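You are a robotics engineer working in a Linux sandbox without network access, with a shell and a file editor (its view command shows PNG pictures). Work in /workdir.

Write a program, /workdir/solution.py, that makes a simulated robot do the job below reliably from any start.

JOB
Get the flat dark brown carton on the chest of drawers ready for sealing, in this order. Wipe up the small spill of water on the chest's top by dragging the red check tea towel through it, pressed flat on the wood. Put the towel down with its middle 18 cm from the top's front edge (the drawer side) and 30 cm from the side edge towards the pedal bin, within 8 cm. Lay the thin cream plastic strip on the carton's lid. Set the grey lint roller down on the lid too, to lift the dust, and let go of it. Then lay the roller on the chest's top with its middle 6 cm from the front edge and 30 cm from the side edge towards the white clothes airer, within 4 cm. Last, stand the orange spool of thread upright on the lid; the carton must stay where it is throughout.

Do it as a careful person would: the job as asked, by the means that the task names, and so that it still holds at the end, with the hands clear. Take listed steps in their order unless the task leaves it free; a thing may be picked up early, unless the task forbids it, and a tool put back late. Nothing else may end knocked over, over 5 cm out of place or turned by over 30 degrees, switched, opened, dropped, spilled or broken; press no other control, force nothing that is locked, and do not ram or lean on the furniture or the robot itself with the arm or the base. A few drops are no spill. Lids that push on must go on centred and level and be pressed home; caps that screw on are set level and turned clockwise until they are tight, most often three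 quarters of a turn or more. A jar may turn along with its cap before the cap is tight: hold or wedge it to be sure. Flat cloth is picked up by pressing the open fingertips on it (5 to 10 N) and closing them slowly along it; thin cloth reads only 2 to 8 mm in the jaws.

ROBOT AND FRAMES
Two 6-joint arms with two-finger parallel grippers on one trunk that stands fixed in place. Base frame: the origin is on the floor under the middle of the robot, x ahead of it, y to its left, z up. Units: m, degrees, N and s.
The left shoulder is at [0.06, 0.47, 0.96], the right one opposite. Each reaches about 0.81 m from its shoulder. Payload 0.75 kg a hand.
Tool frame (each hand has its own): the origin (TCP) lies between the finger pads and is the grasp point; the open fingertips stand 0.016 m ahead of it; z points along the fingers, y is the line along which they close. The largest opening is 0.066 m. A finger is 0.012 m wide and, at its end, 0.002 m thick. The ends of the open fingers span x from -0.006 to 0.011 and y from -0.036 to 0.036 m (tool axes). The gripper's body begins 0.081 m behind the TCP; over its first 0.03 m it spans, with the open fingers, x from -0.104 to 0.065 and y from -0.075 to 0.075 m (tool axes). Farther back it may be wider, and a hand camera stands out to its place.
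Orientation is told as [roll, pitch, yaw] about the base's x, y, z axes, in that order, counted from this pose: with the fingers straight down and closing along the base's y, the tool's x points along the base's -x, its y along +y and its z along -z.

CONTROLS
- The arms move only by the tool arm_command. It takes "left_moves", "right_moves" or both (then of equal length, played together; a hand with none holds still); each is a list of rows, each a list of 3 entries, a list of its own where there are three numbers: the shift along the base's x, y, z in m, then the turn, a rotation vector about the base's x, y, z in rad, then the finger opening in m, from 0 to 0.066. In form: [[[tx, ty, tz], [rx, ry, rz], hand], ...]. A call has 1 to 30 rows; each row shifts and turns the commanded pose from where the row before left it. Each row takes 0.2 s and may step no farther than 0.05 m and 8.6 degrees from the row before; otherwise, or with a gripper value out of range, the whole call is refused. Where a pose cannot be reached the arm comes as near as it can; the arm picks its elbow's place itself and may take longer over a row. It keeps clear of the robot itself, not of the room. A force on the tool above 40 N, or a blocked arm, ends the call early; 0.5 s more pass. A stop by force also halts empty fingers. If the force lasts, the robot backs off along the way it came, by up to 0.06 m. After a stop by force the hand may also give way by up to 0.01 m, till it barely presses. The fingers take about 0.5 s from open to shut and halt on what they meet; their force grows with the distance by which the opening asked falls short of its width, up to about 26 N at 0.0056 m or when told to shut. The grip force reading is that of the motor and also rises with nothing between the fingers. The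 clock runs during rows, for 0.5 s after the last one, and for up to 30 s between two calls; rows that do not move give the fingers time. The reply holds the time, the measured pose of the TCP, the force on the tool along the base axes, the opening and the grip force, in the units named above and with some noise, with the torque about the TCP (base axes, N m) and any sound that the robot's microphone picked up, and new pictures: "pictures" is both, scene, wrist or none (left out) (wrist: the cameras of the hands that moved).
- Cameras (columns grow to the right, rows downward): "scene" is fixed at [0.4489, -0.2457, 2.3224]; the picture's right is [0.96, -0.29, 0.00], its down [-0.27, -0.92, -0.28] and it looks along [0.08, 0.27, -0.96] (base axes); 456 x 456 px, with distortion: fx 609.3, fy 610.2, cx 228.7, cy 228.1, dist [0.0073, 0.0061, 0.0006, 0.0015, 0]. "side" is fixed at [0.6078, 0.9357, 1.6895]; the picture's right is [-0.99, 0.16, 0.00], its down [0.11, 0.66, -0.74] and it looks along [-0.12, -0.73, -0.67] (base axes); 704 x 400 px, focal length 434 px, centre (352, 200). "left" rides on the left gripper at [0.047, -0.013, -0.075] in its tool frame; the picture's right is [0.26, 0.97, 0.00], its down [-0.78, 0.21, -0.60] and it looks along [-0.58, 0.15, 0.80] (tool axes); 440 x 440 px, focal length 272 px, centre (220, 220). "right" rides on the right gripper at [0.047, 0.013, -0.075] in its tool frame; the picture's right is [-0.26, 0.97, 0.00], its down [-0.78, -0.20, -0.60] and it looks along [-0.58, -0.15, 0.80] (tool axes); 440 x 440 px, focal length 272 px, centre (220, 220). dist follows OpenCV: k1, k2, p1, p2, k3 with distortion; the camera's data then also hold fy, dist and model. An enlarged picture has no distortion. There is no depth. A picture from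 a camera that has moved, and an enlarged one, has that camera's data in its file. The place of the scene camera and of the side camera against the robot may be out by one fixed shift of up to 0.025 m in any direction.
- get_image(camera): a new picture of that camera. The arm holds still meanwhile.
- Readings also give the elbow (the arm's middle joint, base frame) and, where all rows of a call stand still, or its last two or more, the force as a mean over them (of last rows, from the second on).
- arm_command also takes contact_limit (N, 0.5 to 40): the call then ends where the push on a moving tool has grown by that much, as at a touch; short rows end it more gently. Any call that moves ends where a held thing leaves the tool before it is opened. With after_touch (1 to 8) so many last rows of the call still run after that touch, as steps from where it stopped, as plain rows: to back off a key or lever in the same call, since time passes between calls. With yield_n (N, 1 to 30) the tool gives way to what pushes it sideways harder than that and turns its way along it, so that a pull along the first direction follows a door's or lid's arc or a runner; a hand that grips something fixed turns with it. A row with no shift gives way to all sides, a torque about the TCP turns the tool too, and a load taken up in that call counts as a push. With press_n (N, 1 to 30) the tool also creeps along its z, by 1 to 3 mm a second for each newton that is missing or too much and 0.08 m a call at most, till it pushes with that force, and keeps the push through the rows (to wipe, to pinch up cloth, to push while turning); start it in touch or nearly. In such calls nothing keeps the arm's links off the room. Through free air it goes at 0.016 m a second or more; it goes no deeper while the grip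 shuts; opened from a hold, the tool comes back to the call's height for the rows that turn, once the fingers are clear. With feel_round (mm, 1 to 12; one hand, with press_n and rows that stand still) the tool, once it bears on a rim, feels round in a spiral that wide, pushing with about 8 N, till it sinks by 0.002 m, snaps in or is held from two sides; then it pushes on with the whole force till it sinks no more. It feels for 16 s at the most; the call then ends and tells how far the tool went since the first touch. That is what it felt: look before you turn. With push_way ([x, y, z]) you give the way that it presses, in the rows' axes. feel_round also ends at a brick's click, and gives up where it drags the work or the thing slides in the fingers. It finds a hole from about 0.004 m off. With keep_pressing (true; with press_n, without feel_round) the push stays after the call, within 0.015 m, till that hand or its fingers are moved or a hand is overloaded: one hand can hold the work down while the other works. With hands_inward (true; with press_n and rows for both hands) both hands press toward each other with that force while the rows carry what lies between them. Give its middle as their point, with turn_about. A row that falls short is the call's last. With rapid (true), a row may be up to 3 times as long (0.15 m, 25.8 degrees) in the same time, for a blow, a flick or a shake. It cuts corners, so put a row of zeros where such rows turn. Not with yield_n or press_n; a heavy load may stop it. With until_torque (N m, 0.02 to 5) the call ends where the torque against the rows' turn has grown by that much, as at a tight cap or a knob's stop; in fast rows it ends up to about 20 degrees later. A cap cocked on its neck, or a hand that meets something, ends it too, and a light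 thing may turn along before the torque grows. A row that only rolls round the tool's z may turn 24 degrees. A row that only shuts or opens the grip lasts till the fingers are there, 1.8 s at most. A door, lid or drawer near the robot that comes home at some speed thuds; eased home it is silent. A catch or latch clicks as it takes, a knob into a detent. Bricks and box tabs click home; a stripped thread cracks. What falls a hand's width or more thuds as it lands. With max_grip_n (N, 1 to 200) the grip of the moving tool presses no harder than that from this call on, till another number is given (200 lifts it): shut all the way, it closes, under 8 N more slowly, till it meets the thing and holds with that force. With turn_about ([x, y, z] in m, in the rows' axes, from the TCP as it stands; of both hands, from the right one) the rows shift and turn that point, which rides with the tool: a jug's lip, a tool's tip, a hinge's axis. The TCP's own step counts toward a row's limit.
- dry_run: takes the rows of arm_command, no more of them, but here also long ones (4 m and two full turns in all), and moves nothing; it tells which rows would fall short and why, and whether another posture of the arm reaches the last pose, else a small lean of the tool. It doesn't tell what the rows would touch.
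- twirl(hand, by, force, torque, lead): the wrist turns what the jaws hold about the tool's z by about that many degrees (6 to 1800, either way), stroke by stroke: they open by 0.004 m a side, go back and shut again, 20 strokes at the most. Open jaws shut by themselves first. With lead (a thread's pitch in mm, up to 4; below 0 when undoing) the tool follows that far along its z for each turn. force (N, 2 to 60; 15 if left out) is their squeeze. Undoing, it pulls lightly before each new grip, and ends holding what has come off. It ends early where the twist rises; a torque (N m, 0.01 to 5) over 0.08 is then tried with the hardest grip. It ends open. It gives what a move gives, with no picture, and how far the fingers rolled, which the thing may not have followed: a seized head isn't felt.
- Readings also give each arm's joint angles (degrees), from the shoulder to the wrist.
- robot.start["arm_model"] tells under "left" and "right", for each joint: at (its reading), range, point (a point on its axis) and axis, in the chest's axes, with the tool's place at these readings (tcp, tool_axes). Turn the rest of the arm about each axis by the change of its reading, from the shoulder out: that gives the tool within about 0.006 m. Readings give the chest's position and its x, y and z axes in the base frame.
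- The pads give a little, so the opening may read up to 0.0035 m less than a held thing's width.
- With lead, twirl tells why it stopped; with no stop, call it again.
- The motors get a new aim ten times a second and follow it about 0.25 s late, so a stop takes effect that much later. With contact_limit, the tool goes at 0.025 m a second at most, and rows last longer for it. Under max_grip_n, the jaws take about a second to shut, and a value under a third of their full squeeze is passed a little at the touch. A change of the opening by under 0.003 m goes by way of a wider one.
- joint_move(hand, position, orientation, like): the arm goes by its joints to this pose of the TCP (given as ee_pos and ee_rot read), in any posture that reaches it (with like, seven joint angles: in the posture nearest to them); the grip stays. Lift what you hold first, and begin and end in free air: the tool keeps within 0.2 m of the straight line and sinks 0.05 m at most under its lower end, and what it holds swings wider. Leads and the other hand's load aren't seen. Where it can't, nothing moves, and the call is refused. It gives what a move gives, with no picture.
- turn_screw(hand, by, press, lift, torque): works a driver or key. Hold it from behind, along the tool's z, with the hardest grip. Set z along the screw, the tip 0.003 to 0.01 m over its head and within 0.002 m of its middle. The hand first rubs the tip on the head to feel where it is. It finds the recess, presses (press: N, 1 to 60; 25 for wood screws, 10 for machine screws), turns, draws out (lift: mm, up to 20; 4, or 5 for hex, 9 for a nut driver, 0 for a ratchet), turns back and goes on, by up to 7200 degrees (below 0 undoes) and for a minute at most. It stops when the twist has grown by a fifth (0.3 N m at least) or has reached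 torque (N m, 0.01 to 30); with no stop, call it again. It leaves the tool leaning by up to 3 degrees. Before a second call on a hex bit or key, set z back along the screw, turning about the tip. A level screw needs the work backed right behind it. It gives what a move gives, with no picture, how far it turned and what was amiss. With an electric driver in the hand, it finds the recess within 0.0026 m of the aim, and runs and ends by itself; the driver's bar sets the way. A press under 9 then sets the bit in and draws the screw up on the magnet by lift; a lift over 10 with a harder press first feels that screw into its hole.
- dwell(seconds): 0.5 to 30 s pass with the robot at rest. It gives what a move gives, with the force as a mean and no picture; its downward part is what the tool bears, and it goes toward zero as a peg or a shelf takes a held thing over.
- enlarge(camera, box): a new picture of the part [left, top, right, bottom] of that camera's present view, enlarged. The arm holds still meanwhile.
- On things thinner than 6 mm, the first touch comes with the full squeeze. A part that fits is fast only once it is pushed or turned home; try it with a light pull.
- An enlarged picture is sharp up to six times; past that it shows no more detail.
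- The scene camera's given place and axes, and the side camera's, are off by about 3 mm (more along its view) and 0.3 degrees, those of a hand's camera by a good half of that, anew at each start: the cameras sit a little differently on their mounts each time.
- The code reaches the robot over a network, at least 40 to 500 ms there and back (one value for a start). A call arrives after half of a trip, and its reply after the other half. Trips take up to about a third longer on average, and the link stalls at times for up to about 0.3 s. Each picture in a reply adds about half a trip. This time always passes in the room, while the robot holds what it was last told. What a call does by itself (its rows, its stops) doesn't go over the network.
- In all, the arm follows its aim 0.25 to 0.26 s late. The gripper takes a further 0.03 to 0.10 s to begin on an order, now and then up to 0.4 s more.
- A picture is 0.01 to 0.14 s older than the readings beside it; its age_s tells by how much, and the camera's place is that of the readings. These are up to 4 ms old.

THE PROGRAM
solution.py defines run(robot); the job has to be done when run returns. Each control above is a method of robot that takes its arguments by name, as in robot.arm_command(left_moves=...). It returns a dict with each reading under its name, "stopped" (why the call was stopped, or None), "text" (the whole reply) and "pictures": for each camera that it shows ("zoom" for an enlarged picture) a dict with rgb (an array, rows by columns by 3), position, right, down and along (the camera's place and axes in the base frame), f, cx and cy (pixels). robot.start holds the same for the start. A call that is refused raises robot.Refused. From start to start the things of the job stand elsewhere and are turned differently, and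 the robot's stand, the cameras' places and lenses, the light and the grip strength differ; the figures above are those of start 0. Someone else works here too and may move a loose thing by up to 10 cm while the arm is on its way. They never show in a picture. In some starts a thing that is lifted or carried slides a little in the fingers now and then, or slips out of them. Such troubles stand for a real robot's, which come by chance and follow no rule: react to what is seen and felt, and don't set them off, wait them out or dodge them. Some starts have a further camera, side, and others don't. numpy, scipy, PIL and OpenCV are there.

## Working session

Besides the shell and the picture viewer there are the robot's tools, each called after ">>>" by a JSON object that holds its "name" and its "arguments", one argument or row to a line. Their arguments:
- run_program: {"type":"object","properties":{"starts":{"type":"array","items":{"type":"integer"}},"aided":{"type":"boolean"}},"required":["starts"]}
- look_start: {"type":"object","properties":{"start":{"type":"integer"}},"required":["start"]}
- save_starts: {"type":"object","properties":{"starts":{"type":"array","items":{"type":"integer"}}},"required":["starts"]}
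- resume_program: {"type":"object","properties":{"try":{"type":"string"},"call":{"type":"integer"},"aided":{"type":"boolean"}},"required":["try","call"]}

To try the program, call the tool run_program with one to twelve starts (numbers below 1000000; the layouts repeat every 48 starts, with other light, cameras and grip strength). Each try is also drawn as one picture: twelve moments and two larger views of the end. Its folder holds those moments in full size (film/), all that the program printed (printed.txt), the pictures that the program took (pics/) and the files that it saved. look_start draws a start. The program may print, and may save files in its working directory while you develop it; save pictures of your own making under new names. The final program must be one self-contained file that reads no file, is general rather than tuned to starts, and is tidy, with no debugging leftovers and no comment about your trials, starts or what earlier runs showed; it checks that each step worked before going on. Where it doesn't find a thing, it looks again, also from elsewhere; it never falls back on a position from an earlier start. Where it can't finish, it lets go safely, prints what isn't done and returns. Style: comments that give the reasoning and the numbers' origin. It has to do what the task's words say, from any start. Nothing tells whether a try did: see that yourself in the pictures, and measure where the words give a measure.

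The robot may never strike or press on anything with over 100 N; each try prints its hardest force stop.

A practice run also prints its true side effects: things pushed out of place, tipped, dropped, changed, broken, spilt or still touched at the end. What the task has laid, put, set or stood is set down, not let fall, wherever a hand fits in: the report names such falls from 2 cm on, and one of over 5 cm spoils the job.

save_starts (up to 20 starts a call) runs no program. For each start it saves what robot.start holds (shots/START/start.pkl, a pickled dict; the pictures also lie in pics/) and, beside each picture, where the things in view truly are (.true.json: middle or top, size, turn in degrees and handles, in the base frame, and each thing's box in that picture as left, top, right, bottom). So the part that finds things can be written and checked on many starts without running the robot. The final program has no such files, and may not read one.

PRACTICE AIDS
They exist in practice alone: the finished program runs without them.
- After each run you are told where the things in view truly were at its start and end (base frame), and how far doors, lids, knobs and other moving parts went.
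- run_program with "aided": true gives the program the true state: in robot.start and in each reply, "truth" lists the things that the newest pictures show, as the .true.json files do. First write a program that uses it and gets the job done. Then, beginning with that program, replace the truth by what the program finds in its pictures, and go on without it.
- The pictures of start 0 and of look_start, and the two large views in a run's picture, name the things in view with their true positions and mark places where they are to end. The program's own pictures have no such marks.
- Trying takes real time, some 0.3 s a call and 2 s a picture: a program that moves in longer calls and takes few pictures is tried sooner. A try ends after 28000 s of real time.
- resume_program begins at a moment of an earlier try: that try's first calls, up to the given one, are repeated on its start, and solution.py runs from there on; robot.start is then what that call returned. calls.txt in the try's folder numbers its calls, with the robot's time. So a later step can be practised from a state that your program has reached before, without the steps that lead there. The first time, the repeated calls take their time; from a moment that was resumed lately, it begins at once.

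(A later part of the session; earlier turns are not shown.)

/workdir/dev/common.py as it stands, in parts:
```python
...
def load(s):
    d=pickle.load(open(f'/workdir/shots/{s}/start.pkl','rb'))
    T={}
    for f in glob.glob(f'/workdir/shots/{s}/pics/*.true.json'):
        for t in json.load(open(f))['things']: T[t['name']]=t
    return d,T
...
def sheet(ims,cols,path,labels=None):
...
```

```bash
cd /workdir/dev; python3 -c "
from common import *
fs=sorted(glob.glob('../runs/003_start0/pics/0*.png'))
fs=[f for f in fs if '000_' not in f and 'side' not in f]
sheet([np.array(Image.open(f).convert('RGB')) for f in fs],4,'../v/a.png',[os.path.basename(f) for f in fs])
"
```

```text
(no output)
```

View /workdir/v/a.png

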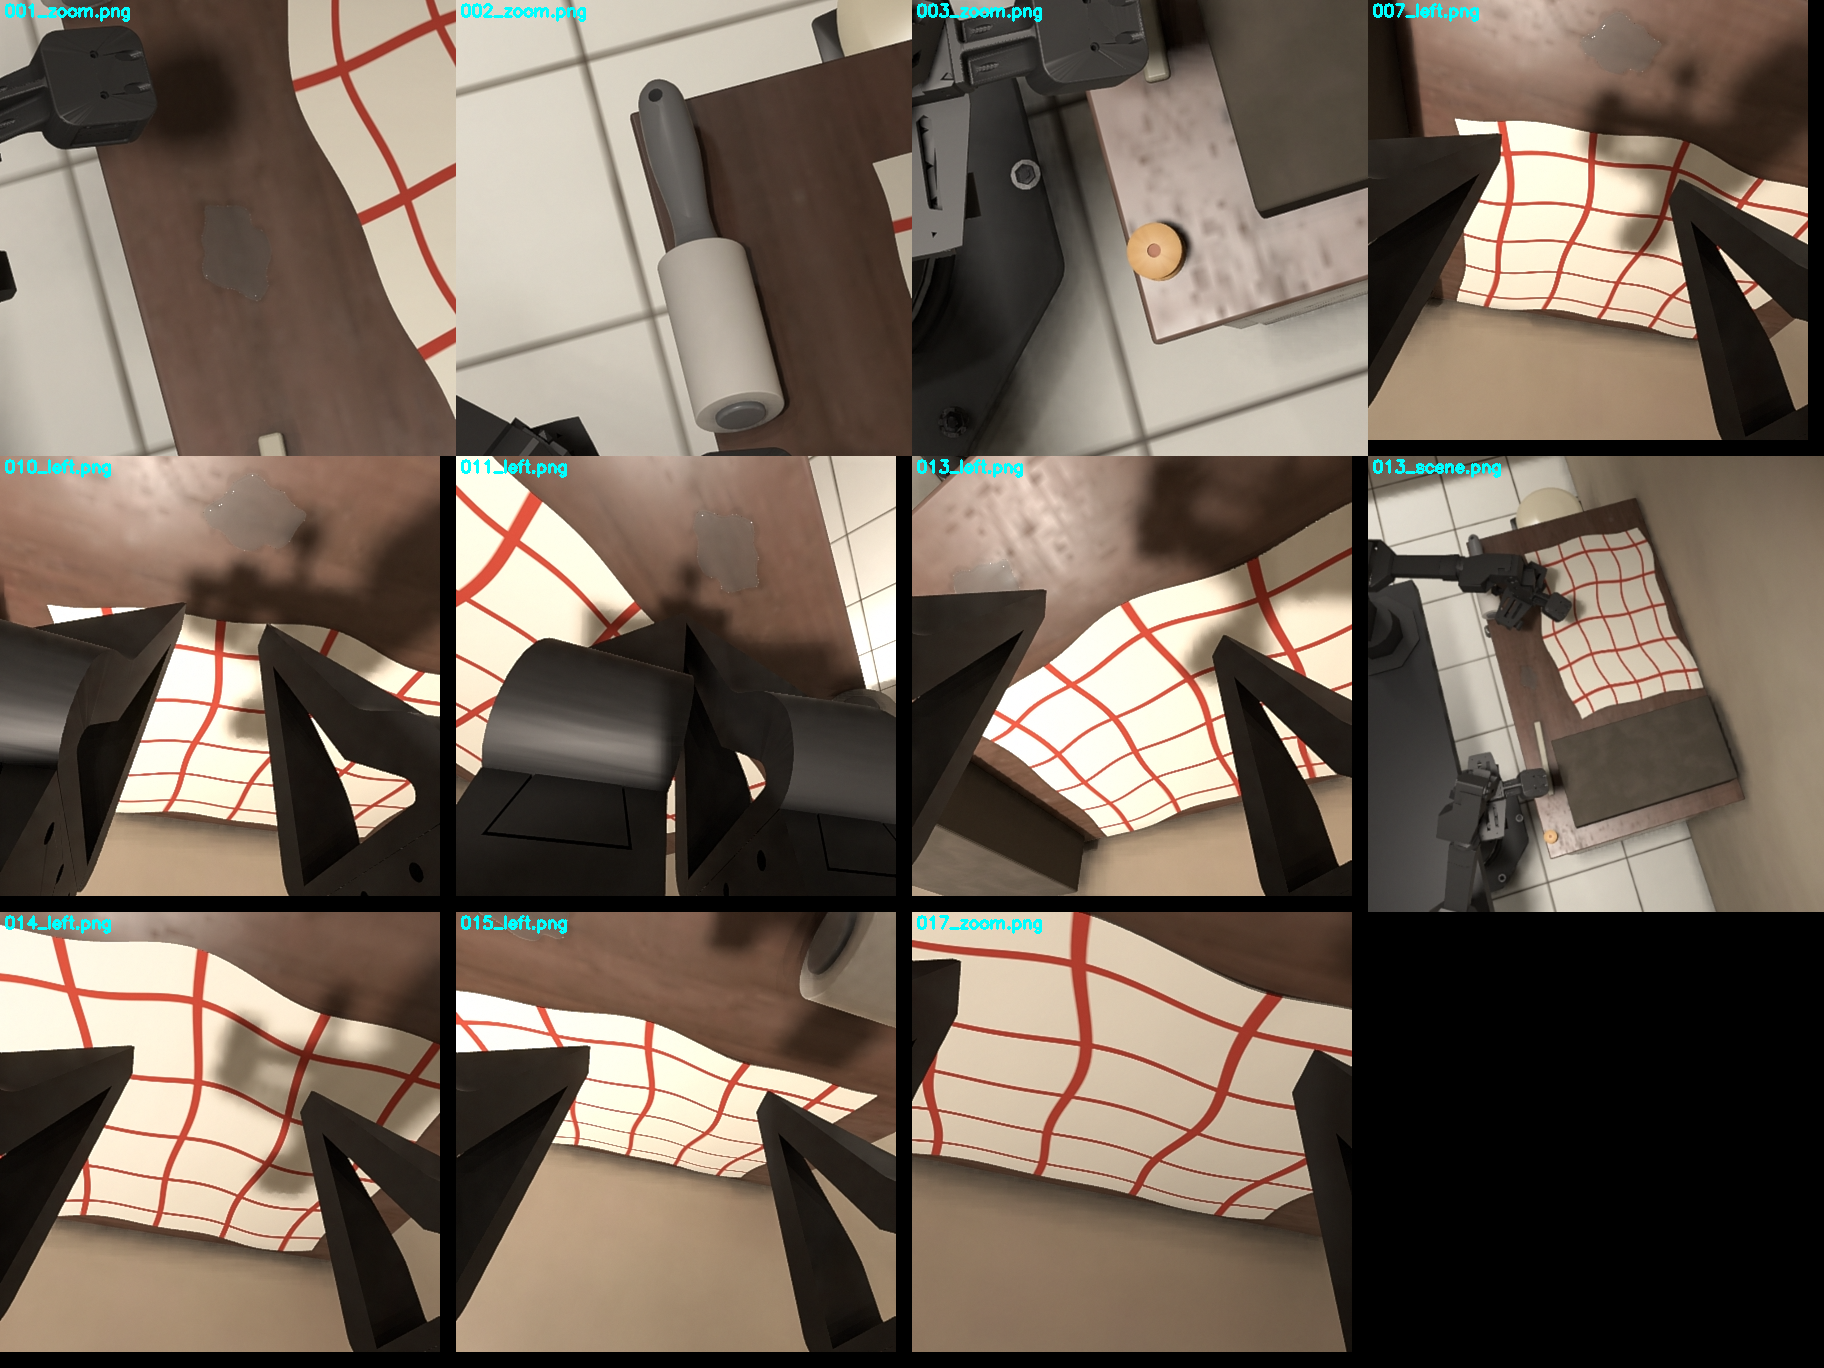

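View /workdir/runs/003_start0/film.png

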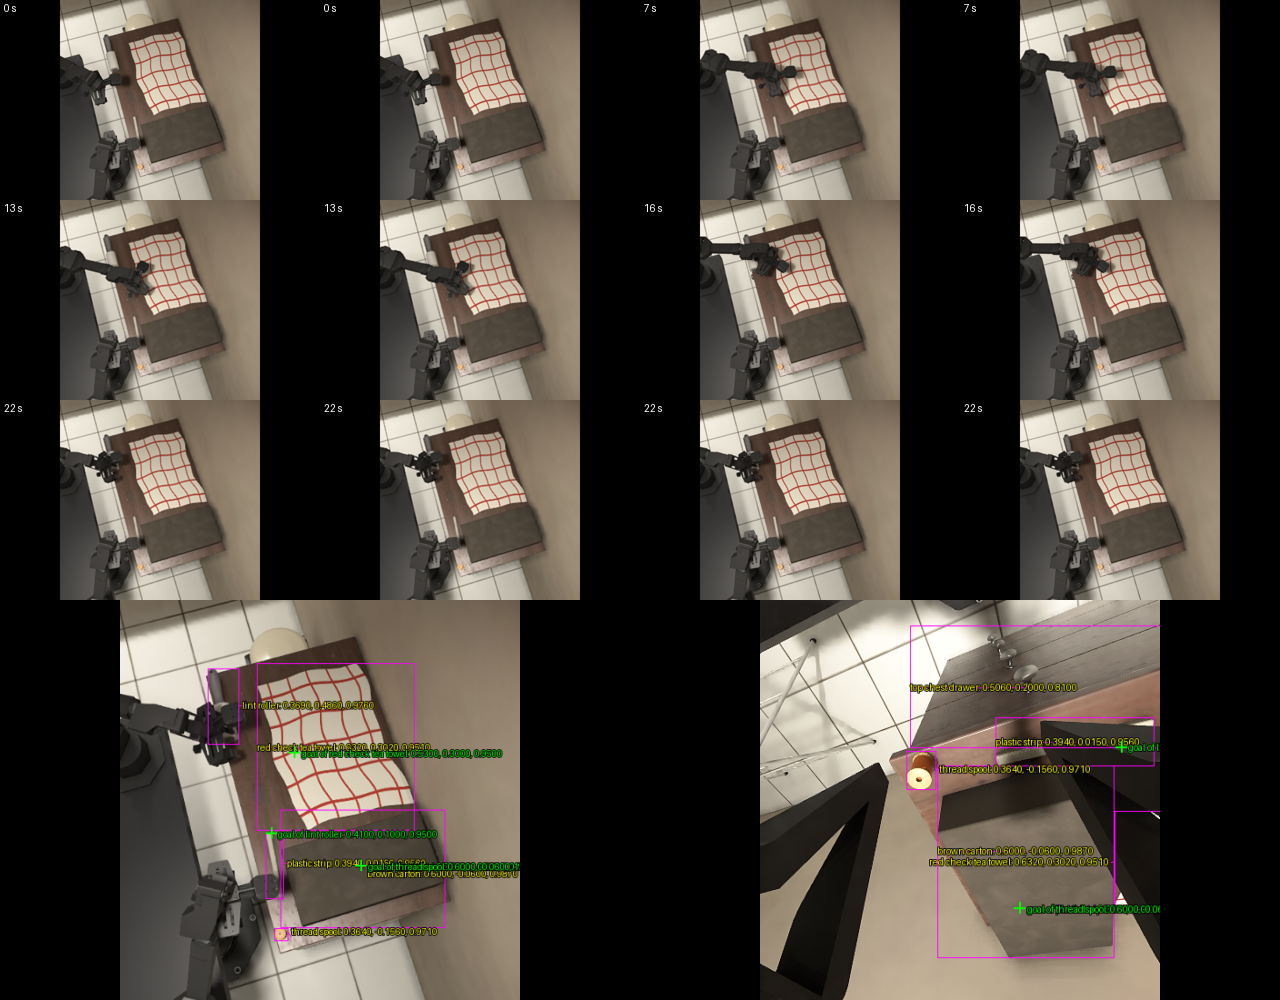

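```bash
cd /workdir; cat > dev/xlib.py <<'E'
"""Experiment helpers (development only)."""
import numpy as np, time, pickle
from scipy.spatial.transform import Rotation as Rot
R0=np.diag([-1.,1,-1])
SH={'left':np.array([0.06,0.47,0.96]),'right':np.array([0.06,-0.47,0.96])}
def pose(r,h): return np.array(r[h+'_ee_pos']), Rot.from_euler('xyz',r[h+'_ee_rot'],degrees=True).as_matrix()@R0
def tool(yaw,tilt,side=0): return Rot.from_euler('ZYX',[yaw,-tilt,side],degrees=True).as_matrix()@R0
def proj(p,P):
    d=np.asarray(P,float)-p['position']; z=d@p['along']
    return np.array([p['f']*(d@p['right'])/z+p['cx'],p['f']*(d@p['down'])/z+p['cy']])
def reach(h,p,R): return np.linalg.norm(np.asarray(p)-0.2*R[:,2]-SH[h])
def radial(h,p,lim=0.55,mint=0):
    d=np.asarray(p)-SH[h]; yaw=np.degrees(np.arctan2(d[1],d[0]))
    for t in range(mint,60):
        if reach(h,p,tool(yaw,t))<lim: break
    return yaw,t
class X:
    def __init__(s,robot):
        s.r=robot; s.last=robot.start; s.log=[('start',robot.start)]; s.gap={'left':0.066,'right':0.066}; s.t0=time.time()
        s.T={t['name']:t for t in robot.start.get('truth',[])}
        s.cmd={h:pose(robot.start,h) for h in SH}
        if s.T:
            c=s.T['chest of drawers top']; s.O=np.array([c['top'][0]-0.219,c['top'][1],0.95])
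    def W(s,u,v,z=0): return s.O+[u,v,z]
    def note(s,tag,r,h=None):
        s.log.append((tag,r))
        for t in r.get('truth',[]): s.T[t['name']]=t
        if h:
            s.last=r; p,R=pose(r,h); e=(p-s.cmd[h][0])*1000; er=np.degrees(Rot.from_matrix(R@s.cmd[h][1].T).as_rotvec())
            print(f"{tag:10s} t={r['clock']} uvz={np.round(p-s.O,4)} err={np.round(e,1)} {np.round(er,1)} F={r[h+'_wrist_force']} gap={r[h+'_finger_gap']} gf={r[h+'_finger_force']} reach={reach(h,p,R):.3f} stop={r['stopped']} real={time.time()-s.t0:.0f}")
    def rows(s,h,p,R,gap,v,n=None):
        p0,Q=s.cmd[h]; d=np.asarray(p)-p0; rv=Rot.from_matrix(R@Q.T).as_rotvec()
        if n is None: n=max(1,int(np.ceil(np.linalg.norm(d)/v)),int(np.ceil(np.linalg.norm(rv)/0.14)))
        g=np.linspace(s.gap[h],gap,n+1)[1:]
        s.cmd[h]=(np.asarray(p,float),R); s.gap[h]=gap
        return [[(d/n).tolist(),(rv/n).tolist(),float(x)] for x in g]
    def go(s,tag,h,p=None,R=None,gap=None,v=0.035,n=None,**kw):
        return s.path(tag,h,[s.cmd[h][0] if p is None else p],R,gap,v,n,**kw)
    def path(s,tag,h,ps,R=None,gap=None,v=0.035,n=None,**kw):
        rows=[]
        for p in ps: rows+=s.rows(h,p,s.cmd[h][1] if R is None else R,s.gap[h] if gap is None else gap,v,n)
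        while rows:
            k=dict(kw)
            if len(rows)>30: k.pop('pictures',None)
            r=s.r.arm_command(**{h+'_moves':rows[:30]},**k); rows=rows[30:]
        s.note(tag,r,h); return r
    def sync(s,h): s.cmd[h]=(pose(s.last,h)[0],s.cmd[h][1])
    def zoom(s,tag,P,half):
        sc=s.r.start['pictures']['scene']; c=proj(sc,P); w=half*sc['f']/((np.asarray(P)-sc['position'])@sc['along'])
        c=np.clip(c,w,456-w)
        r=s.r.enlarge(camera='scene',box=[int(c[0]-w),int(c[1]-w),int(c[0]+w),int(c[1]+w)]); s.note(tag,r); return r
    def pic(s,tag,cam): r=s.r.get_image(camera=cam); s.note(tag,r); return r
    def park(s,h):
        y=SH[h][1]; s.go('park',h,[0.22,y*0.9,1.2],tool(0,0),v=0.045)
    def tell(s):
        for n in ['red check tea towel','lint roller','plastic strip','brown carton','thread spool']:
            t=s.T[n]; print('   ',n,np.round(np.array(t['centre'])-s.O,3),t.get('yaw'),t.get('tilt'),np.round(np.array(t['corners'])-s.O,3).tolist() if 'corners' in t else '',t.get('top_z',''))
    def save(s): pickle.dump(s.log,open('log.pkl','wb'))
E
cat > solution.py <<'E'
import sys; sys.path.insert(0,'/workdir/dev')
from xlib import *
def run(robot):
    x=X(robot); h='left'
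    x.tell()
    var=int(round((x.T['lint roller']['centre'][0]-x.O[0])*1000))
    u,v={15:(0.18,0.0),39:(0.18,-0.08),53:(0.2,0.02)}[var]
    x.park('right')
    P=x.W(u,v,0.02); yaw,t=radial(h,P); print(yaw,t); R=tool(yaw,t)
    x.go('over',h,P+[0,0,0.08],R,0.05)
    x.go('down',h,P+[0,0,0.03],v=0.012,pictures='wrist')
    x.go('touch',h,P+[0,0,-0.02],v=0.005,contact_limit=5,pictures='wrist'); x.sync(h)
    x.go('press',h,n=5,press_n=7)
    x.go('pinch',h,gap=0.0,n=12,press_n=7,pictures='both'); x.sync(h)
    z=x.cmd[h][0][2]-0.95
    x.go('drag',h,x.W(0.06,0.01,z),v=0.01,press_n=5,pictures='both'); x.tell()
    x.pic('side','side')
    x.path('wipe',h,[x.W(0.06,0.045,z),x.W(0.06,-0.03,z)],v=0.01,press_n=5,pictures='both'); x.tell()
    x.go('back',h,x.W(0.16,v,z),v=0.01,press_n=5,pictures='both'); x.tell(); x.sync(h)
    x.go('open',h,x.cmd[h][0]+[0,0,0.01],gap=0.04,n=4)
    x.go('up',h,x.cmd[h][0]+[0,0,0.08],pictures='wrist')
    x.park(h); x.pic('end','scene'); x.zoom('z',x.W(0.1,0,0),0.15); x.tell()
    x.save()
E
```

```text
(no output)
```

>>> {"name": "run_program", "arguments": {
  "starts": [0,5,20],
  "aided": true
}}

```text
start 0: the program ran to its end; ended at 38 s after 15 calls; force stops 0; side effects: none; picture: runs/004_start0/film.png
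truly, at the start (base frame, m): red check tea towel middle [0.632, 0.302, 0.951]; chest of drawers top top [0.573, 0.2, 0.95], turned -90.0 degrees; plastic strip middle [0.394, 0.015, 0.956], turned 86.0 degrees; brown carton middle [0.6, -0.06, 0.987], turned 180.0 degrees; lint roller middle [0.369, 0.486, 0.976], turned -91.0 degrees; thread spool middle [0.364, -0.156, 0.971], turned -64.0 degrees; top chest drawer middle [0.506, 0.2, 0.81], slid to 0.0 (shut 0.0, open 0.343)
truly, at the end (base frame, m): red check tea towel middle [0.558, 0.263, 0.954]; chest of drawers top top [0.573, 0.2, 0.95], turned -90.0 degrees; plastic strip middle [0.394, -0.004, 0.956], turned 84.0 degrees; brown carton middle [0.6, -0.06, 0.987], turned 180.0 degrees; lint roller middle [0.369, 0.486, 0.976], turned -91.0 degrees; thread spool middle [0.364, -0.156, 0.971], turned -64.0 degrees
truly, parts that move: top chest drawer slides from 0 (shut) to 343 (open) mm: 0 at the start, 0 to 0 on the way, 0 at the end; second chest drawer slides from 0 (shut) to 343 (open) mm: 0 at the start, 0 to 0 on the way, 0 at the end
6 stop=None real=18
pinch      t=20.4 uvz=[0.1832 0.0005 0.0176] err=[ 5.9 -1.7 -1. ] [-1.1 -0.9 -0. ] F=[4.7, -1.4, 13.9] gap=0.0022 gf=5.5 reach=0.545 stop=None real=43
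drag       t=24.1 uvz=[0.0635 0.0103 0.0181] err=[3.5 0.3 0.5] [-1.  -0.9  0.2] F=[15.7, -7.2, 13.7] gap=0.0022 gf=5.8 reach=0.448 stop=None real=55
    red check tea towel [0.174 0.074 0.002] None None [[0.064, -0.095, 0.001], [0.282, -0.163, 0.001], [0.357, 0.237, 0.001], [0.075, 0.315, 0.001]] 0.976
    lint roller [0.015 0.286 0.026] -91.0 0  
    plastic strip [ 0.04  -0.185  0.006] 86.0 0  
    brown carton [ 0.246 -0.26   0.037] 180.0 0  
    thread spool [ 0.01  -0.356  0.021] -64.0 0  
wipe       t=28.0 uvz=[ 0.0633 -0.0249  0.0183] err=[3.3 5.1 0.7] [-1.2 -1.6  0.3] F=[-9.9, 13.3, 9.6] gap=0.0022 gf=6.2 reach=0.466 stop=None real=71
    red check tea towel [0.161 0.053 0.002] None None [[0.051, -0.114, 0.001], [0.286, -0.164, 0.001], [0.325, 0.236, 0.001], [0.036, 0.281, 0.001]] 0.977
    lint roller [0.015 0.286 0.026] -91.0 0  
    plastic strip [ 0.04  -0.199  0.006] 84.0 0  
    brown carton [ 0.246 -0.26   0.037] 180.0 0  
    thread spool [ 0.01  -0.356  0.021] -64.0 0  
back       t=31.3 uvz=[ 0.1532 -0.0108  0.0177] err=[ -6.8 -10.8   0.1] [-2.1 -1.1 -0.5] F=[-16.3, 5.6, 9.0] gap=0.0022 gf=6.0 reach=0.524 stop=None real=84
    red check tea towel [0.201 0.058 0.003] None None [[0.031, 0.253, 0.001], [0.118, -0.105, 0.001], [0.343, -0.164, 0.001], [0.323, 0.265, 0.001]] 0.977
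    lint roller [0.015 0.286 0.026] -91.0 0  
    plastic strip [ 0.04  -0.204  0.006] 84.0 0  
    brown carton [ 0.246 -0.26   0.037] 180.0 0  
    thread spool [ 0.01  -0.356  0.021] -64.0 0  
open       t=33.2 uvz=[ 0.1549 -0.0086  0.0184] err=[ 1.7  2.2 -9.3] [-1.4 -0.5 -0.8] F=[-16.4, 6.5, 2.3] gap=0.0393 gf=0.1 reach=0.527 stop=None real=90
up         t=34.6 uvz=[ 0.1576 -0.004   0.0893] err=[  4.4   6.8 -18.4] [-0.4  0.6 -0.3] F=[-19.7, 11.2, -9.4] gap=0.0399 gf=0.1 reach=0.563 stop=None real=95
park       t=37.4 uvz=[-0.1259  0.2252  0.2351] err=[  8.1   2.2 -14.9] [-0.6 -0.3 -0.2] F=[6.9, -3.2, 9.6] gap=0.0399 gf=0.0 reach=0.459 stop=None real=99
    red check tea towel [0.204 0.063 0.004] None None [[0.032, 0.254, 0.001], [0.12, -0.112, 0.001], [0.348, -0.164, 0.001], [0.323, 0.273, 0.001]] 0.984
    lint roller [0.015 0.286 0.026] -91.0 0  
    plastic strip [ 0.04  -0.204  0.006] 84.0 0  
    brown carton [ 0.246 -0.26   0.037] 180.0 0  
    thread spool [ 0.01  -0.356  0.021] -64.0 0

start 5: the program ran to its end; ended at 29 s after 15 calls; force stops 0; side effects: none; picture: runs/004_start5/film.png
truly, at the start (base frame, m): red check tea towel middle [0.582, 0.352, 0.951]; chest of drawers top top [0.523, 0.25, 0.95], turned -90.0 degrees; plastic strip middle [0.321, 0.074, 0.956], turned 97.0 degrees; brown carton middle [0.55, -0.01, 0.987], turned 180.0 degrees; lint roller middle [0.343, 0.569, 0.976], turned 97.0 degrees; thread spool middle [0.33, -0.128, 0.971], turned 80.0 degrees; top chest drawer middle [0.456, 0.25, 0.81], slid to 0.0 (shut 0.0, open 0.343)
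truly, at the end (base frame, m): red check tea towel middle [0.543, 0.326, 0.951]; chest of drawers top top [0.523, 0.25, 0.95], turned -90.0 degrees; plastic strip middle [0.321, 0.074, 0.956], turned 97.0 degrees; brown carton middle [0.55, -0.01, 0.987], turned 180.0 degrees; lint roller middle [0.343, 0.569, 0.976], turned 97.0 degrees; thread spool middle [0.33, -0.128, 0.971], turned 80.0 degrees
truly, parts that move: top chest drawer slides from 0 (shut) to 343 (open) mm: 0 at the start, 0 to 0 on the way, 0 at the end; second chest drawer slides from 0 (shut) to 343 (open) mm: 0 at the start, 0 to 0 on the way, 0 at the end
stop=None real=18
pinch      t=13.0 uvz=[ 0.1818 -0.0782  0.0167] err=[ 3.2  1.5 -1.3] [-1.  -0.7  0.3] F=[14.8, -7.4, 19.5] gap=0.0002 gf=23.5 reach=0.543 stop=None real=30
drag       t=17.0 uvz=[0.0609 0.0047 0.018 ] err=[ 0.9 -5.3  1.3] [-1.  -0.7  0.1] F=[13.2, -9.9, 13.4] gap=0.0002 gf=23.2 reach=0.411 stop=None real=43
    red check tea towel [0.198 0.108 0.001] None None [[-0.005, -0.04, 0.001], [0.25, -0.164, 0.001], [0.413, 0.246, 0.001], [0.145, 0.365, 0.001]] 0.953
    lint roller [0.039 0.319 0.026] 97.0 0  
    plastic strip [ 0.017 -0.176  0.006] 97.0 0  
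    brown carton [ 0.246 -0.26   0.037] 180.0 0  
    thread spool [ 0.026 -0.378  0.021] 80.0 0  
wipe       t=20.3 uvz=[ 0.0618 -0.0267  0.0178] err=[1.8 3.3 1.1] [-1.4 -1.5  0.4] F=[-9.1, 14.1, 11.2] gap=0.0002 gf=23.0 reach=0.426 stop=None real=55
    red check tea towel [0.192 0.095 0.001] None None [[-0.008, -0.063, 0.001], [0.247, -0.164, 0.001], [0.399, 0.242, 0.001], [0.128, 0.351, 0.001]] 0.952
    lint roller [0.039 0.319 0.026] 97.0 0  
    plastic strip [ 0.017 -0.176  0.006] 97.0 0  
    brown carton [ 0.246 -0.26   0.037] 180.0 0  
    thread spool [ 0.026 -0.378  0.021] 80.0 0  
back       t=23.4 uvz=[ 0.1544 -0.0844  0.0168] err=[-5.6 -4.4  0.1] [-1.6 -0.8 -0.1] F=[-18.3, 12.2, 10.2] gap=0.0002 gf=23.3 reach=0.524 stop=None real=67
    red check tea towel [0.235 0.074 0.001] None None [[0.103, -0.139, 0.001], [0.378, -0.16, 0.001], [0.384, 0.279, 0.001], [0.092, 0.297, 0.001]] 0.952
    lint roller [0.039 0.319 0.026] 97.0 0  
    plastic strip [ 0.017 -0.176  0.006] 97.0 0  
    brown carton [ 0.246 -0.26   0.037] 180.0 0  
    thread spool [ 0.026 -0.378  0.021] 80.0 0  
open       t=24.9 uvz=[ 0.1549 -0.0871  0.0183] err=[ 0.5 -2.7 -8.5] [-1.4 -0.3 -0.3] F=[-15.3, 9.1, 1.6] gap=0.0398 gf=0.0 reach=0.528 stop=None real=71
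up         t=26.2 uvz=[ 0.1569 -0.0837  0.0887] err=[  2.5   0.7 -18.1] [-0.4  0.4 -0.3] F=[-18.8, 14.1, -9.8] gap=0.0402 gf=0.1 reach=0.563 stop=None real=74
park       t=28.6 uvz=[-0.0748  0.1706  0.2363] err=[  9.2  -2.4 -13.7] [-0.2  0.1 -0.1] F=[4.8, -2.2, 3.6] gap=0.0402 gf=0.1 reach=0.461 stop=None real=77
    red check tea towel [0.239 0.076 0.001] None None [[0.092, 0.297, 0.001], [0.12, -0.132, 0.001], [0.388, -0.155, 0.001], [0.384, 0.281, 0.001]] 0.952
    lint roller [0.039 0.319 0.026] 97.0 0  
    plastic strip [ 0.017 -0.176  0.006] 97.0 0  
    brown carton [ 0.246 -0.26   0.037] 180.0 0  
    thread spool [ 0.026 -0.378  0.021] 80.0 0

start 20: the program ran to its end; ended at 30 s after 15 calls; force stops 0; side effects: none; picture: runs/004_start20/film.png
truly, at the start (base frame, m): red check tea towel middle [0.582, 0.352, 0.951]; chest of drawers top top [0.523, 0.25, 0.95], turned -90.0 degrees; plastic strip middle [0.325, 0.01, 0.956], turned 90.0 degrees; brown carton middle [0.55, -0.01, 0.987], turned 180.0 degrees; lint roller middle [0.357, 0.446, 0.976], turned -89.0 degrees; thread spool middle [0.318, -0.117, 0.971], turned -119.0 degrees; top chest drawer middle [0.456, 0.25, 0.81], slid to 0.0 (shut 0.0, open 0.343)
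truly, at the end (base frame, m): red check tea towel middle [0.512, 0.326, 0.953]; chest of drawers top top [0.523, 0.25, 0.95], turned -90.0 degrees; plastic strip middle [0.325, 0.01, 0.956], turned 90.0 degrees; brown carton middle [0.55, -0.01, 0.987], turned 180.0 degrees; lint roller middle [0.358, 0.446, 0.976], turned -105.0 degrees; thread spool middle [0.318, -0.117, 0.971], turned -119.0 degrees
truly, parts that move: top chest drawer slides from 0 (shut) to 343 (open) mm: 0 at the start, 0 to 0 on the way, 0 at the end; second chest drawer slides from 0 (shut) to 343 (open) mm: 0 at the start, 0 to 0 on the way, 0 at the end
0.6  0. ] F=[10.1, -3.3, 5.9] gap=0.0148 gf=0.1 reach=0.526 stop=stopped in row 9 (left hand): the held thing left the tool; the commanded pose is now the measured one real=26
drag       t=17.0 uvz=[0.0655 0.0104 0.0173] err=[ 5.5  0.4 -0.2] [-1.3 -2.   0.1] F=[14.7, -6.7, 11.7] gap=0.0024 gf=6.7 reach=0.420 stop=None real=39
    red check tea towel [0.153 0.066 0.004] None None [[0.02, -0.11, 0.001], [0.271, -0.164, 0.001], [0.32, 0.239, 0.001], [0.07, 0.287, 0.001]] 0.979
    lint roller [0.053 0.196 0.026] -100.0 3  
    plastic strip [ 0.021 -0.24   0.006] 90.0 0  
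    brown carton [ 0.246 -0.26   0.037] 180.0 0  
    thread spool [ 0.014 -0.367  0.021] -119.0 0  
wipe       t=20.6 uvz=[ 0.0631 -0.0252  0.0175] err=[3.1 4.8 0. ] [-1.9 -3.   0.2] F=[-9.7, 13.8, 11.4] gap=0.0014 gf=1.5 reach=0.433 stop=None real=53
    red check tea towel [0.146 0.047 0.004] None None [[0.007, -0.129, 0.001], [0.27, -0.164, 0.001], [0.309, 0.226, 0.001], [0.071, 0.266, 0.001]] 0.98
    lint roller [0.054 0.196 0.026] -105.0 0  
    plastic strip [ 0.021 -0.24   0.006] 90.0 0  
    brown carton [ 0.246 -0.26   0.037] 180.0 0  
    thread spool [ 0.014 -0.367  0.021] -119.0 0  
back       t=23.9 uvz=[0.1553 0.012  0.0174] err=[-4.7 -8.  -0.1] [-2.6 -2.8 -0.4] F=[-18.0, 3.9, 11.6] gap=0.0014 gf=1.3 reach=0.484 stop=None real=67
    red check tea towel [0.207 0.074 0.003] None None [[0.051, 0.271, 0.001], [0.108, -0.117, 0.001], [0.335, -0.164, 0.001], [0.343, 0.278, 0.001]] 0.988
    lint roller [0.054 0.196 0.026] -105.0 0  
    plastic strip [ 0.021 -0.24   0.006] 90.0 0  
    brown carton [ 0.246 -0.26   0.037] 180.0 0  
    thread spool [ 0.014 -0.367  0.021] -119.0 0  
open       t=25.7 uvz=[0.1567 0.0154 0.0177] err=[ 1.4  3.4 -9.7] [-1.8 -1.6 -0.2] F=[-15.7, 4.5, 2.3] gap=0.0402 gf=0.1 reach=0.488 stop=None real=72
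up         t=27.0 uvz=[0.1595 0.0196 0.0837] err=[  4.2   7.6 -23.7] [-0.7 -0.   0. ] F=[-11.2, 4.6, -8.3] gap=0.0402 gf=0.0 reach=0.526 stop=None real=77
park       t=29.4 uvz=[-0.0744  0.1763  0.2335] err=[  9.6   3.3 -16.5] [-0.3 -1.3 -0.2] F=[3.7, -2.5, -1.7] gap=0.0402 gf=0.1 reach=0.456 stop=None real=81
    red check tea towel [0.208 0.076 0.003] None None [[0.051, 0.272, 0.001], [0.122, -0.116, 0.001], [0.333, -0.164, 0.001], [0.343, 0.278, 0.001]] 0.99
    lint roller [0.054 0.196 0.026] -105.0 0  
    plastic strip [ 0.021 -0.24   0.006] 90.0 0  
    brown carton [ 0.246 -0.26   0.037] 180.0 0  
    thread spool [ 0.014 -0.367  0.021] -119.0 0
```

```bash
cd /workdir; for d in $(ls -d runs/* | tail -3); do echo $d; cut -c1-260 $d/printed.txt; done
```

```text
runs/004_start0
    red check tea towel [0.278 0.102 0.001] None None [[0.128, 0.323, 0.001], [0.148, -0.121, 0.001], [0.44, -0.131, 0.001], [0.42, 0.313, 0.001]] 0.953
    lint roller [0.015 0.286 0.026] -91.0 0  
    plastic strip [ 0.04  -0.185  0.006] 86.0 0  
    brown carton [ 0.246 -0.26   0.037] 180.0 0  
    thread spool [ 0.01  -0.356  0.021] -64.0 0  
park       t=2.4 uvz=[-0.1259 -0.623   0.2618] err=[ 8.1  0.  11.8] [ 0.8 -0.1  0.1] F=[9.2, 2.4, 10.9] gap=0.0658 gf=0.0 reach=0.484 stop=None real=3
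-29.66671520694645 11
over       t=4.9 uvz=[0.1745 0.0045 0.0963] err=[-5.5  4.5 -3.7] [-0.2  1.1 -0.2] F=[-21.8, 11.3, -9.0] gap=0.0502 gf=0.0 reach=0.578 stop=None real=5
down       t=6.8 uvz=[0.1788 0.002  0.0449] err=[-1.2  2.  -5.1] [-0.3  1.1 -0.1] F=[12.4, -6.7, 6.4] gap=0.0502 gf=0.0 reach=0.558 stop=None real=8
touch      t=9.4 uvz=[0.1773 0.0022 0.0186] err=[-2.7  2.2 18.6] [-0.2  1.  -0.3] F=[-13.9, 6.2, -6.2] gap=0.0502 gf=0.0 reach=0.547 stop=stopped in row 8 (left hand): the force on the tool changed by as much as was asked; the commanded pose now lies on the ro
press      t=11.4 uvz=[0.1803 0.0005 0.0181] err=[ 3.  -1.7 -0.5] [-0.8 -0.  -0.2] F=[14.9, -8.4, 15.4] gap=0.0502 gf=0.1 reach=0.546 stop=None real=18
pinch      t=20.4 uvz=[0.1832 0.0005 0.0176] err=[ 5.9 -1.7 -1. ] [-1.1 -0.9 -0. ] F=[4.7, -1.4, 13.9] gap=0.0022 gf=5.5 reach=0.545 stop=None real=43
drag       t=24.1 uvz=[0.0635 0.0103 0.0181] err=[3.5 0.3 0.5] [-1.  -0.9  0.2] F=[15.7, -7.2, 13.7] gap=0.0022 gf=5.8 reach=0.448 stop=None real=55
    red check tea towel [0.174 0.074 0.002] None None [[0.064, -0.095, 0.001], [0.282, -0.163, 0.001], [0.357, 0.237, 0.001], [0.075, 0.315, 0.001]] 0.976
    lint roller [0.015 0.286 0.026] -91.0 0  
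    plastic strip [ 0.04  -0.185  0.006] 86.0 0  
    brown carton [ 0.246 -0.26   0.037] 180.0 0  
    thread spool [ 0.01  -0.356  0.021] -64.0 0  
wipe       t=28.0 uvz=[ 0.0633 -0.0249  0.0183] err=[3.3 5.1 0.7] [-1.2 -1.6  0.3] F=[-9.9, 13.3, 9.6] gap=0.0022 gf=6.2 reach=0.466 stop=None real=71
    red check tea towel [0.161 0.053 0.002] None None [[0.051, -0.114, 0.001], [0.286, -0.164, 0.001], [0.325, 0.236, 0.001], [0.036, 0.281, 0.001]] 0.977
    lint roller [0.015 0.286 0.026] -91.0 0  
    plastic strip [ 0.04  -0.199  0.006] 84.0 0  
    brown carton [ 0.246 -0.26   0.037] 180.0 0  
    thread spool [ 0.01  -0.356  0.021] -64.0 0  
back       t=31.3 uvz=[ 0.1532 -0.0108  0.0177] err=[ -6.8 -10.8   0.1] [-2.1 -1.1 -0.5] F=[-16.3, 5.6, 9.0] gap=0.0022 gf=6.0 reach=0.524 stop=None real=84
    red check tea towel [0.201 0.058 0.003] None None [[0.031, 0.253, 0.001], [0.118, -0.105, 0.001], [0.343, -0.164, 0.001], [0.323, 0.265, 0.001]] 0.977
    lint roller [0.015 0.286 0.026] -91.0 0  
    plastic strip [ 0.04  -0.204  0.006] 84.0 0  
    brown carton [ 0.246 -0.26   0.037] 180.0 0  
    thread spool [ 0.01  -0.356  0.021] -64.0 0  
open       t=33.2 uvz=[ 0.1549 -0.0086  0.0184] err=[ 1.7  2.2 -9.3] [-1.4 -0.5 -0.8] F=[-16.4, 6.5, 2.3] gap=0.0393 gf=0.1 reach=0.527 stop=None real=90
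up         t=34.6 uvz=[ 0.1576 -0.004   0.0893] err=[  4.4   6.8 -18.4] [-0.4  0.6 -0.3] F=[-19.7, 11.2, -9.4] gap=0.0399 gf=0.1 reach=0.563 stop=None real=95
park       t=37.4 uvz=[-0.1259  0.2252  0.2351] err=[  8.1   2.2 -14.9] [-0.6 -0.3 -0.2] F=[6.9, -3.2, 9.6] gap=0.0399 gf=0.0 reach=0.459 stop=None real=99
    red check tea towel [0.204 0.063 0.004] None None [[0.032, 0.254, 0.001], [0.12, -0.112, 0.001], [0.348, -0.164, 0.001], [0.323, 0.273, 0.001]] 0.984
    lint roller [0.015 0.286 0.026] -91.0 0  
    plastic strip [ 0.04  -0.204  0.006] 84.0 0  
    brown carton [ 0.246 -0.26   0.037] 180.0 0  
    thread spool [ 0.01  -0.356  0.021] -64.0 0  
runs/004_start20
    red check tea towel [0.278 0.102 0.001] None None [[0.128, 0.323, 0.001], [0.148, -0.121, 0.001], [0.44, -0.131, 0.001], [0.42, 0.313, 0.001]] 0.953
    lint roller [0.053 0.196 0.026] -89.0 0  
    plastic strip [ 0.021 -0.24   0.006] 90.0 0  
    brown carton [ 0.246 -0.26   0.037] 180.0 0  
    thread spool [ 0.014 -0.367  0.021] -119.0 0  
park       t=1.4 uvz=[-0.0818 -0.6726  0.2441] err=[ 2.2  0.4 -5.9] [-0.4  0.9 -0.1] F=[0.4, -1.2, -9.8] gap=0.0659 gf=0.2 reach=0.467 stop=None real=2
-24.249204410401372 0
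over       t=4.0 uvz=[0.1975 0.0202 0.0973] err=[-2.5  0.2 -2.7] [-0.3  0.6  0.1] F=[-23.7, 10.0, -11.9] gap=0.0502 gf=0.0 reach=0.565 stop=None real=5
down       t=5.7 uvz=[0.1989 0.02   0.0428] err=[-1.1  0.  -7.2] [-0.2  1.1  0.1] F=[13.8, -7.2, 6.0] gap=0.0502 gf=0.2 reach=0.542 stop=None real=8
touch      t=8.2 uvz=[0.1973 0.0212 0.0176] err=[-2.7  1.2 17.6] [-0.3  0.8  0.1] F=[-11.2, 5.5, -4.5] gap=0.0502 gf=0.2 reach=0.529 stop=stopped in row 9 (left hand): the force on the tool changed by as much as was asked; the commanded pose now lies on the ro
press      t=10.1 uvz=[0.199  0.0207 0.0173] err=[ 1.7 -0.5 -0.3] [-0.6 -0.1  0.1] F=[13.7, -6.5, 16.4] gap=0.0502 gf=0.0 reach=0.527 stop=None real=16
pinch      t=13.3 uvz=[0.1994 0.0198 0.0175] err=[ 2.1 -1.4 -0.1] [-0.9 -0.6  0. ] F=[10.1, -3.3, 5.9] gap=0.0148 gf=0.1 reach=0.526 stop=stopped in row 9 (left hand): the held thing left the tool; the commanded pose is now the measured one real=26
drag       t=17.0 uvz=[0.0655 0.0104 0.0173] err=[ 5.5  0.4 -0.2] [-1.3 -2.   0.1] F=[14.7, -6.7, 11.7] gap=0.0024 gf=6.7 reach=0.420 stop=None real=39
    red check tea towel [0.153 0.066 0.004] None None [[0.02, -0.11, 0.001], [0.271, -0.164, 0.001], [0.32, 0.239, 0.001], [0.07, 0.287, 0.001]] 0.979
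    lint roller [0.053 0.196 0.026] -100.0 3  
    plastic strip [ 0.021 -0.24   0.006] 90.0 0  
    brown carton [ 0.246 -0.26   0.037] 180.0 0  
    thread spool [ 0.014 -0.367  0.021] -119.0 0  
wipe       t=20.6 uvz=[ 0.0631 -0.0252  0.0175] err=[3.1 4.8 0. ] [-1.9 -3.   0.2] F=[-9.7, 13.8, 11.4] gap=0.0014 gf=1.5 reach=0.433 stop=None real=53
    red check tea towel [0.146 0.047 0.004] None None [[0.007, -0.129, 0.001], [0.27, -0.164, 0.001], [0.309, 0.226, 0.001], [0.071, 0.266, 0.001]] 0.98
    lint roller [0.054 0.196 0.026] -105.0 0  
    plastic strip [ 0.021 -0.24   0.006] 90.0 0  
    brown carton [ 0.246 -0.26   0.037] 180.0 0  
    thread spool [ 0.014 -0.367  0.021] -119.0 0  
back       t=23.9 uvz=[0.1553 0.012  0.0174] err=[-4.7 -8.  -0.1] [-2.6 -2.8 -0.4] F=[-18.0, 3.9, 11.6] gap=0.0014 gf=1.3 reach=0.484 stop=None real=67
    red check tea towel [0.207 0.074 0.003] None None [[0.051, 0.271, 0.001], [0.108, -0.117, 0.001], [0.335, -0.164, 0.001], [0.343, 0.278, 0.001]] 0.988
    lint roller [0.054 0.196 0.026] -105.0 0  
    plastic strip [ 0.021 -0.24   0.006] 90.0 0  
    brown carton [ 0.246 -0.26   0.037] 180.0 0  
    thread spool [ 0.014 -0.367  0.021] -119.0 0  
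open       t=25.7 uvz=[0.1567 0.0154 0.0177] err=[ 1.4  3.4 -9.7] [-1.8 -1.6 -0.2] F=[-15.7, 4.5, 2.3] gap=0.0402 gf=0.1 reach=0.488 stop=None real=72
up         t=27.0 uvz=[0.1595 0.0196 0.0837] err=[  4.2   7.6 -23.7] [-0.7 -0.   0. ] F=[-11.2, 4.6, -8.3] gap=0.0402 gf=0.0 reach=0.526 stop=None real=77
park       t=29.4 uvz=[-0.0744  0.1763  0.2335] err=[  9.6   3.3 -16.5] [-0.3 -1.3 -0.2] F=[3.7, -2.5, -1.7] gap=0.0402 gf=0.1 reach=0.456 stop=None real=81
    red check tea towel [0.208 0.076 0.003] None None [[0.051, 0.272, 0.001], [0.122, -0.116, 0.001], [0.333, -0.164, 0.001], [0.343, 0.278, 0.001]] 0.99
    lint roller [0.054 0.196 0.026] -105.0 0  
    plastic strip [ 0.021 -0.24   0.006] 90.0 0  
    brown carton [ 0.246 -0.26   0.037] 180.0 0  
    thread spool [ 0.014 -0.367  0.021] -119.0 0  
runs/004_start5
    red check tea towel [0.278 0.102 0.001] None None [[0.128, 0.323, 0.001], [0.148, -0.121, 0.001], [0.44, -0.131, 0.001], [0.42, 0.313, 0.001]] 0.953
    lint roller [0.039 0.319 0.026] 97.0 0  
    plastic strip [ 0.017 -0.176  0.006] 97.0 0  
    brown carton [ 0.246 -0.26   0.037] 180.0 0  
    thread spool [ 0.026 -0.378  0.021] 80.0 0  
park       t=1.2 uvz=[-0.0797 -0.6737  0.245 ] err=[ 4.3 -0.7 -5. ] [-0.5  0.8 -0.1] F=[1.1, -0.5, -8.8] gap=0.0659 gf=0.1 reach=0.468 stop=None real=2
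-35.281207797174375 4
over       t=3.8 uvz=[ 0.1768 -0.0792  0.0974] err=[-3.2  0.8 -2.6] [-0.3  0.5 -0.1] F=[-22.8, 14.6, -12.2] gap=0.0504 gf=0.1 reach=0.579 stop=None real=5
down       t=5.4 uvz=[ 0.1792 -0.0805  0.0338] err=[ -0.8  -0.5 -16.2] [0.6 1.8 0.2] F=[21.6, -14.9, 5.4] gap=0.0504 gf=0.0 reach=0.558 stop=None real=8
touch      t=7.6 uvz=[ 0.1786 -0.0797  0.018 ] err=[-1.4  0.3 18. ] [-0.1  0.7  0.1] F=[-5.5, 3.1, -1.2] gap=0.0503 gf=0.0 reach=0.547 stop=stopped in row 8 (left hand): the force on the tool changed by as much as was asked; the commanded pose now lies on the 
press      t=9.2 uvz=[ 0.1796 -0.0803  0.0179] err=[ 1.  -0.6 -0.1] [-0.5  0.1  0.2] F=[15.3, -11.6, 14.8] gap=0.0503 gf=0.1 reach=0.546 stop=None real=18
pinch      t=13.0 uvz=[ 0.1818 -0.0782  0.0167] err=[ 3.2  1.5 -1.3] [-1.  -0.7  0.3] F=[14.8, -7.4, 19.5] gap=0.0002 gf=23.5 reach=0.543 stop=None real=30
drag       t=17.0 uvz=[0.0609 0.0047 0.018 ] err=[ 0.9 -5.3  1.3] [-1.  -0.7  0.1] F=[13.2, -9.9, 13.4] gap=0.0002 gf=23.2 reach=0.411 stop=None real=43
    red check tea towel [0.198 0.108 0.001] None None [[-0.005, -0.04, 0.001], [0.25, -0.164, 0.001], [0.413, 0.246, 0.001], [0.145, 0.365, 0.001]] 0.953
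    lint roller [0.039 0.319 0.026] 97.0 0  
    plastic strip [ 0.017 -0.176  0.006] 97.0 0  
    brown carton [ 0.246 -0.26   0.037] 180.0 0  
    thread spool [ 0.026 -0.378  0.021] 80.0 0  
wipe       t=20.3 uvz=[ 0.0618 -0.0267  0.0178] err=[1.8 3.3 1.1] [-1.4 -1.5  0.4] F=[-9.1, 14.1, 11.2] gap=0.0002 gf=23.0 reach=0.426 stop=None real=55
    red check tea towel [0.192 0.095 0.001] None None [[-0.008, -0.063, 0.001], [0.247, -0.164, 0.001], [0.399, 0.242, 0.001], [0.128, 0.351, 0.001]] 0.952
    lint roller [0.039 0.319 0.026] 97.0 0  
    plastic strip [ 0.017 -0.176  0.006] 97.0 0  
    brown carton [ 0.246 -0.26   0.037] 180.0 0  
    thread spool [ 0.026 -0.378  0.021] 80.0 0  
back       t=23.4 uvz=[ 0.1544 -0.0844  0.0168] err=[-5.6 -4.4  0.1] [-1.6 -0.8 -0.1] F=[-18.3, 12.2, 10.2] gap=0.0002 gf=23.3 reach=0.524 stop=None real=67
    red check tea towel [0.235 0.074 0.001] None None [[0.103, -0.139, 0.001], [0.378, -0.16, 0.001], [0.384, 0.279, 0.001], [0.092, 0.297, 0.001]] 0.952
    lint roller [0.039 0.319 0.026] 97.0 0  
    plastic strip [ 0.017 -0.176  0.006] 97.0 0  
    brown carton [ 0.246 -0.26   0.037] 180.0 0  
    thread spool [ 0.026 -0.378  0.021] 80.0 0  
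open       t=24.9 uvz=[ 0.1549 -0.0871  0.0183] err=[ 0.5 -2.7 -8.5] [-1.4 -0.3 -0.3] F=[-15.3, 9.1, 1.6] gap=0.0398 gf=0.0 reach=0.528 stop=None real=71
up         t=26.2 uvz=[ 0.1569 -0.0837  0.0887] err=[  2.5   0.7 -18.1] [-0.4  0.4 -0.3] F=[-18.8, 14.1, -9.8] gap=0.0402 gf=0.1 reach=0.563 stop=None real=74
park       t=28.6 uvz=[-0.0748  0.1706  0.2363] err=[  9.2  -2.4 -13.7] [-0.2  0.1 -0.1] F=[4.8, -2.2, 3.6] gap=0.0402 gf=0.1 reach=0.461 stop=None real=77
    red check tea towel [0.239 0.076 0.001] None None [[0.092, 0.297, 0.001], [0.12, -0.132, 0.001], [0.388, -0.155, 0.001], [0.384, 0.281, 0.001]] 0.952
    lint roller [0.039 0.319 0.026] 97.0 0  
    plastic strip [ 0.017 -0.176  0.006] 97.0 0  
    brown carton [ 0.246 -0.26   0.037] 180.0 0  
    thread spool [ 0.026 -0.378  0.021] 80.0 0  
```

```bash
cd /workdir/dev; python3 -c "
from common import *
ims=[];L=[]
for s in [0,5,20]:
    log=pickle.load(open(f'../runs/004_start{s}/log.pkl','rb'))
    for tag,cam in [('pinch','left'),('wipe','scene'),('end','scene'),('z','zoom')]:
        r=[r for t,r in log if t==tag][0]
        ims.append(cv2.resize(r['pictures'][cam]['rgb'],(400,400),interpolation=cv2.INTER_AREA)); L.append(f'{s} {tag}')
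sheet(ims,4,'../v/a.png',L)
print([r['text'][:400] for t,r in log if t in('touch',)])
"
```

```text
['clock: 8.2\nleft_ee_pos: [0.5013, 0.2712, 0.9676]\nleft_ee_rot: [-0.6, 0.6, -24.2]\nleft_wrist_force: [-11.2, 5.5, -4.5]\nleft_ft_torque: [-0.08, -0.33, 0.05]\nleft_finger_gap: 0.0502\nleft_finger_force: 0.2\nleft_joint angles: [24.0, 26.7, 0.0, 69.7, 0.6, 84.2, -0.3]\nleft_elbow: [0.2311, 0.3938, 1.2006]\nright_ee_pos: [0.2214, -0.4228, 1.1965]\nright_ee_rot: [-0.4, 0.5, -0.1]\nright_wrist_force: [0.2, -2.7']
```

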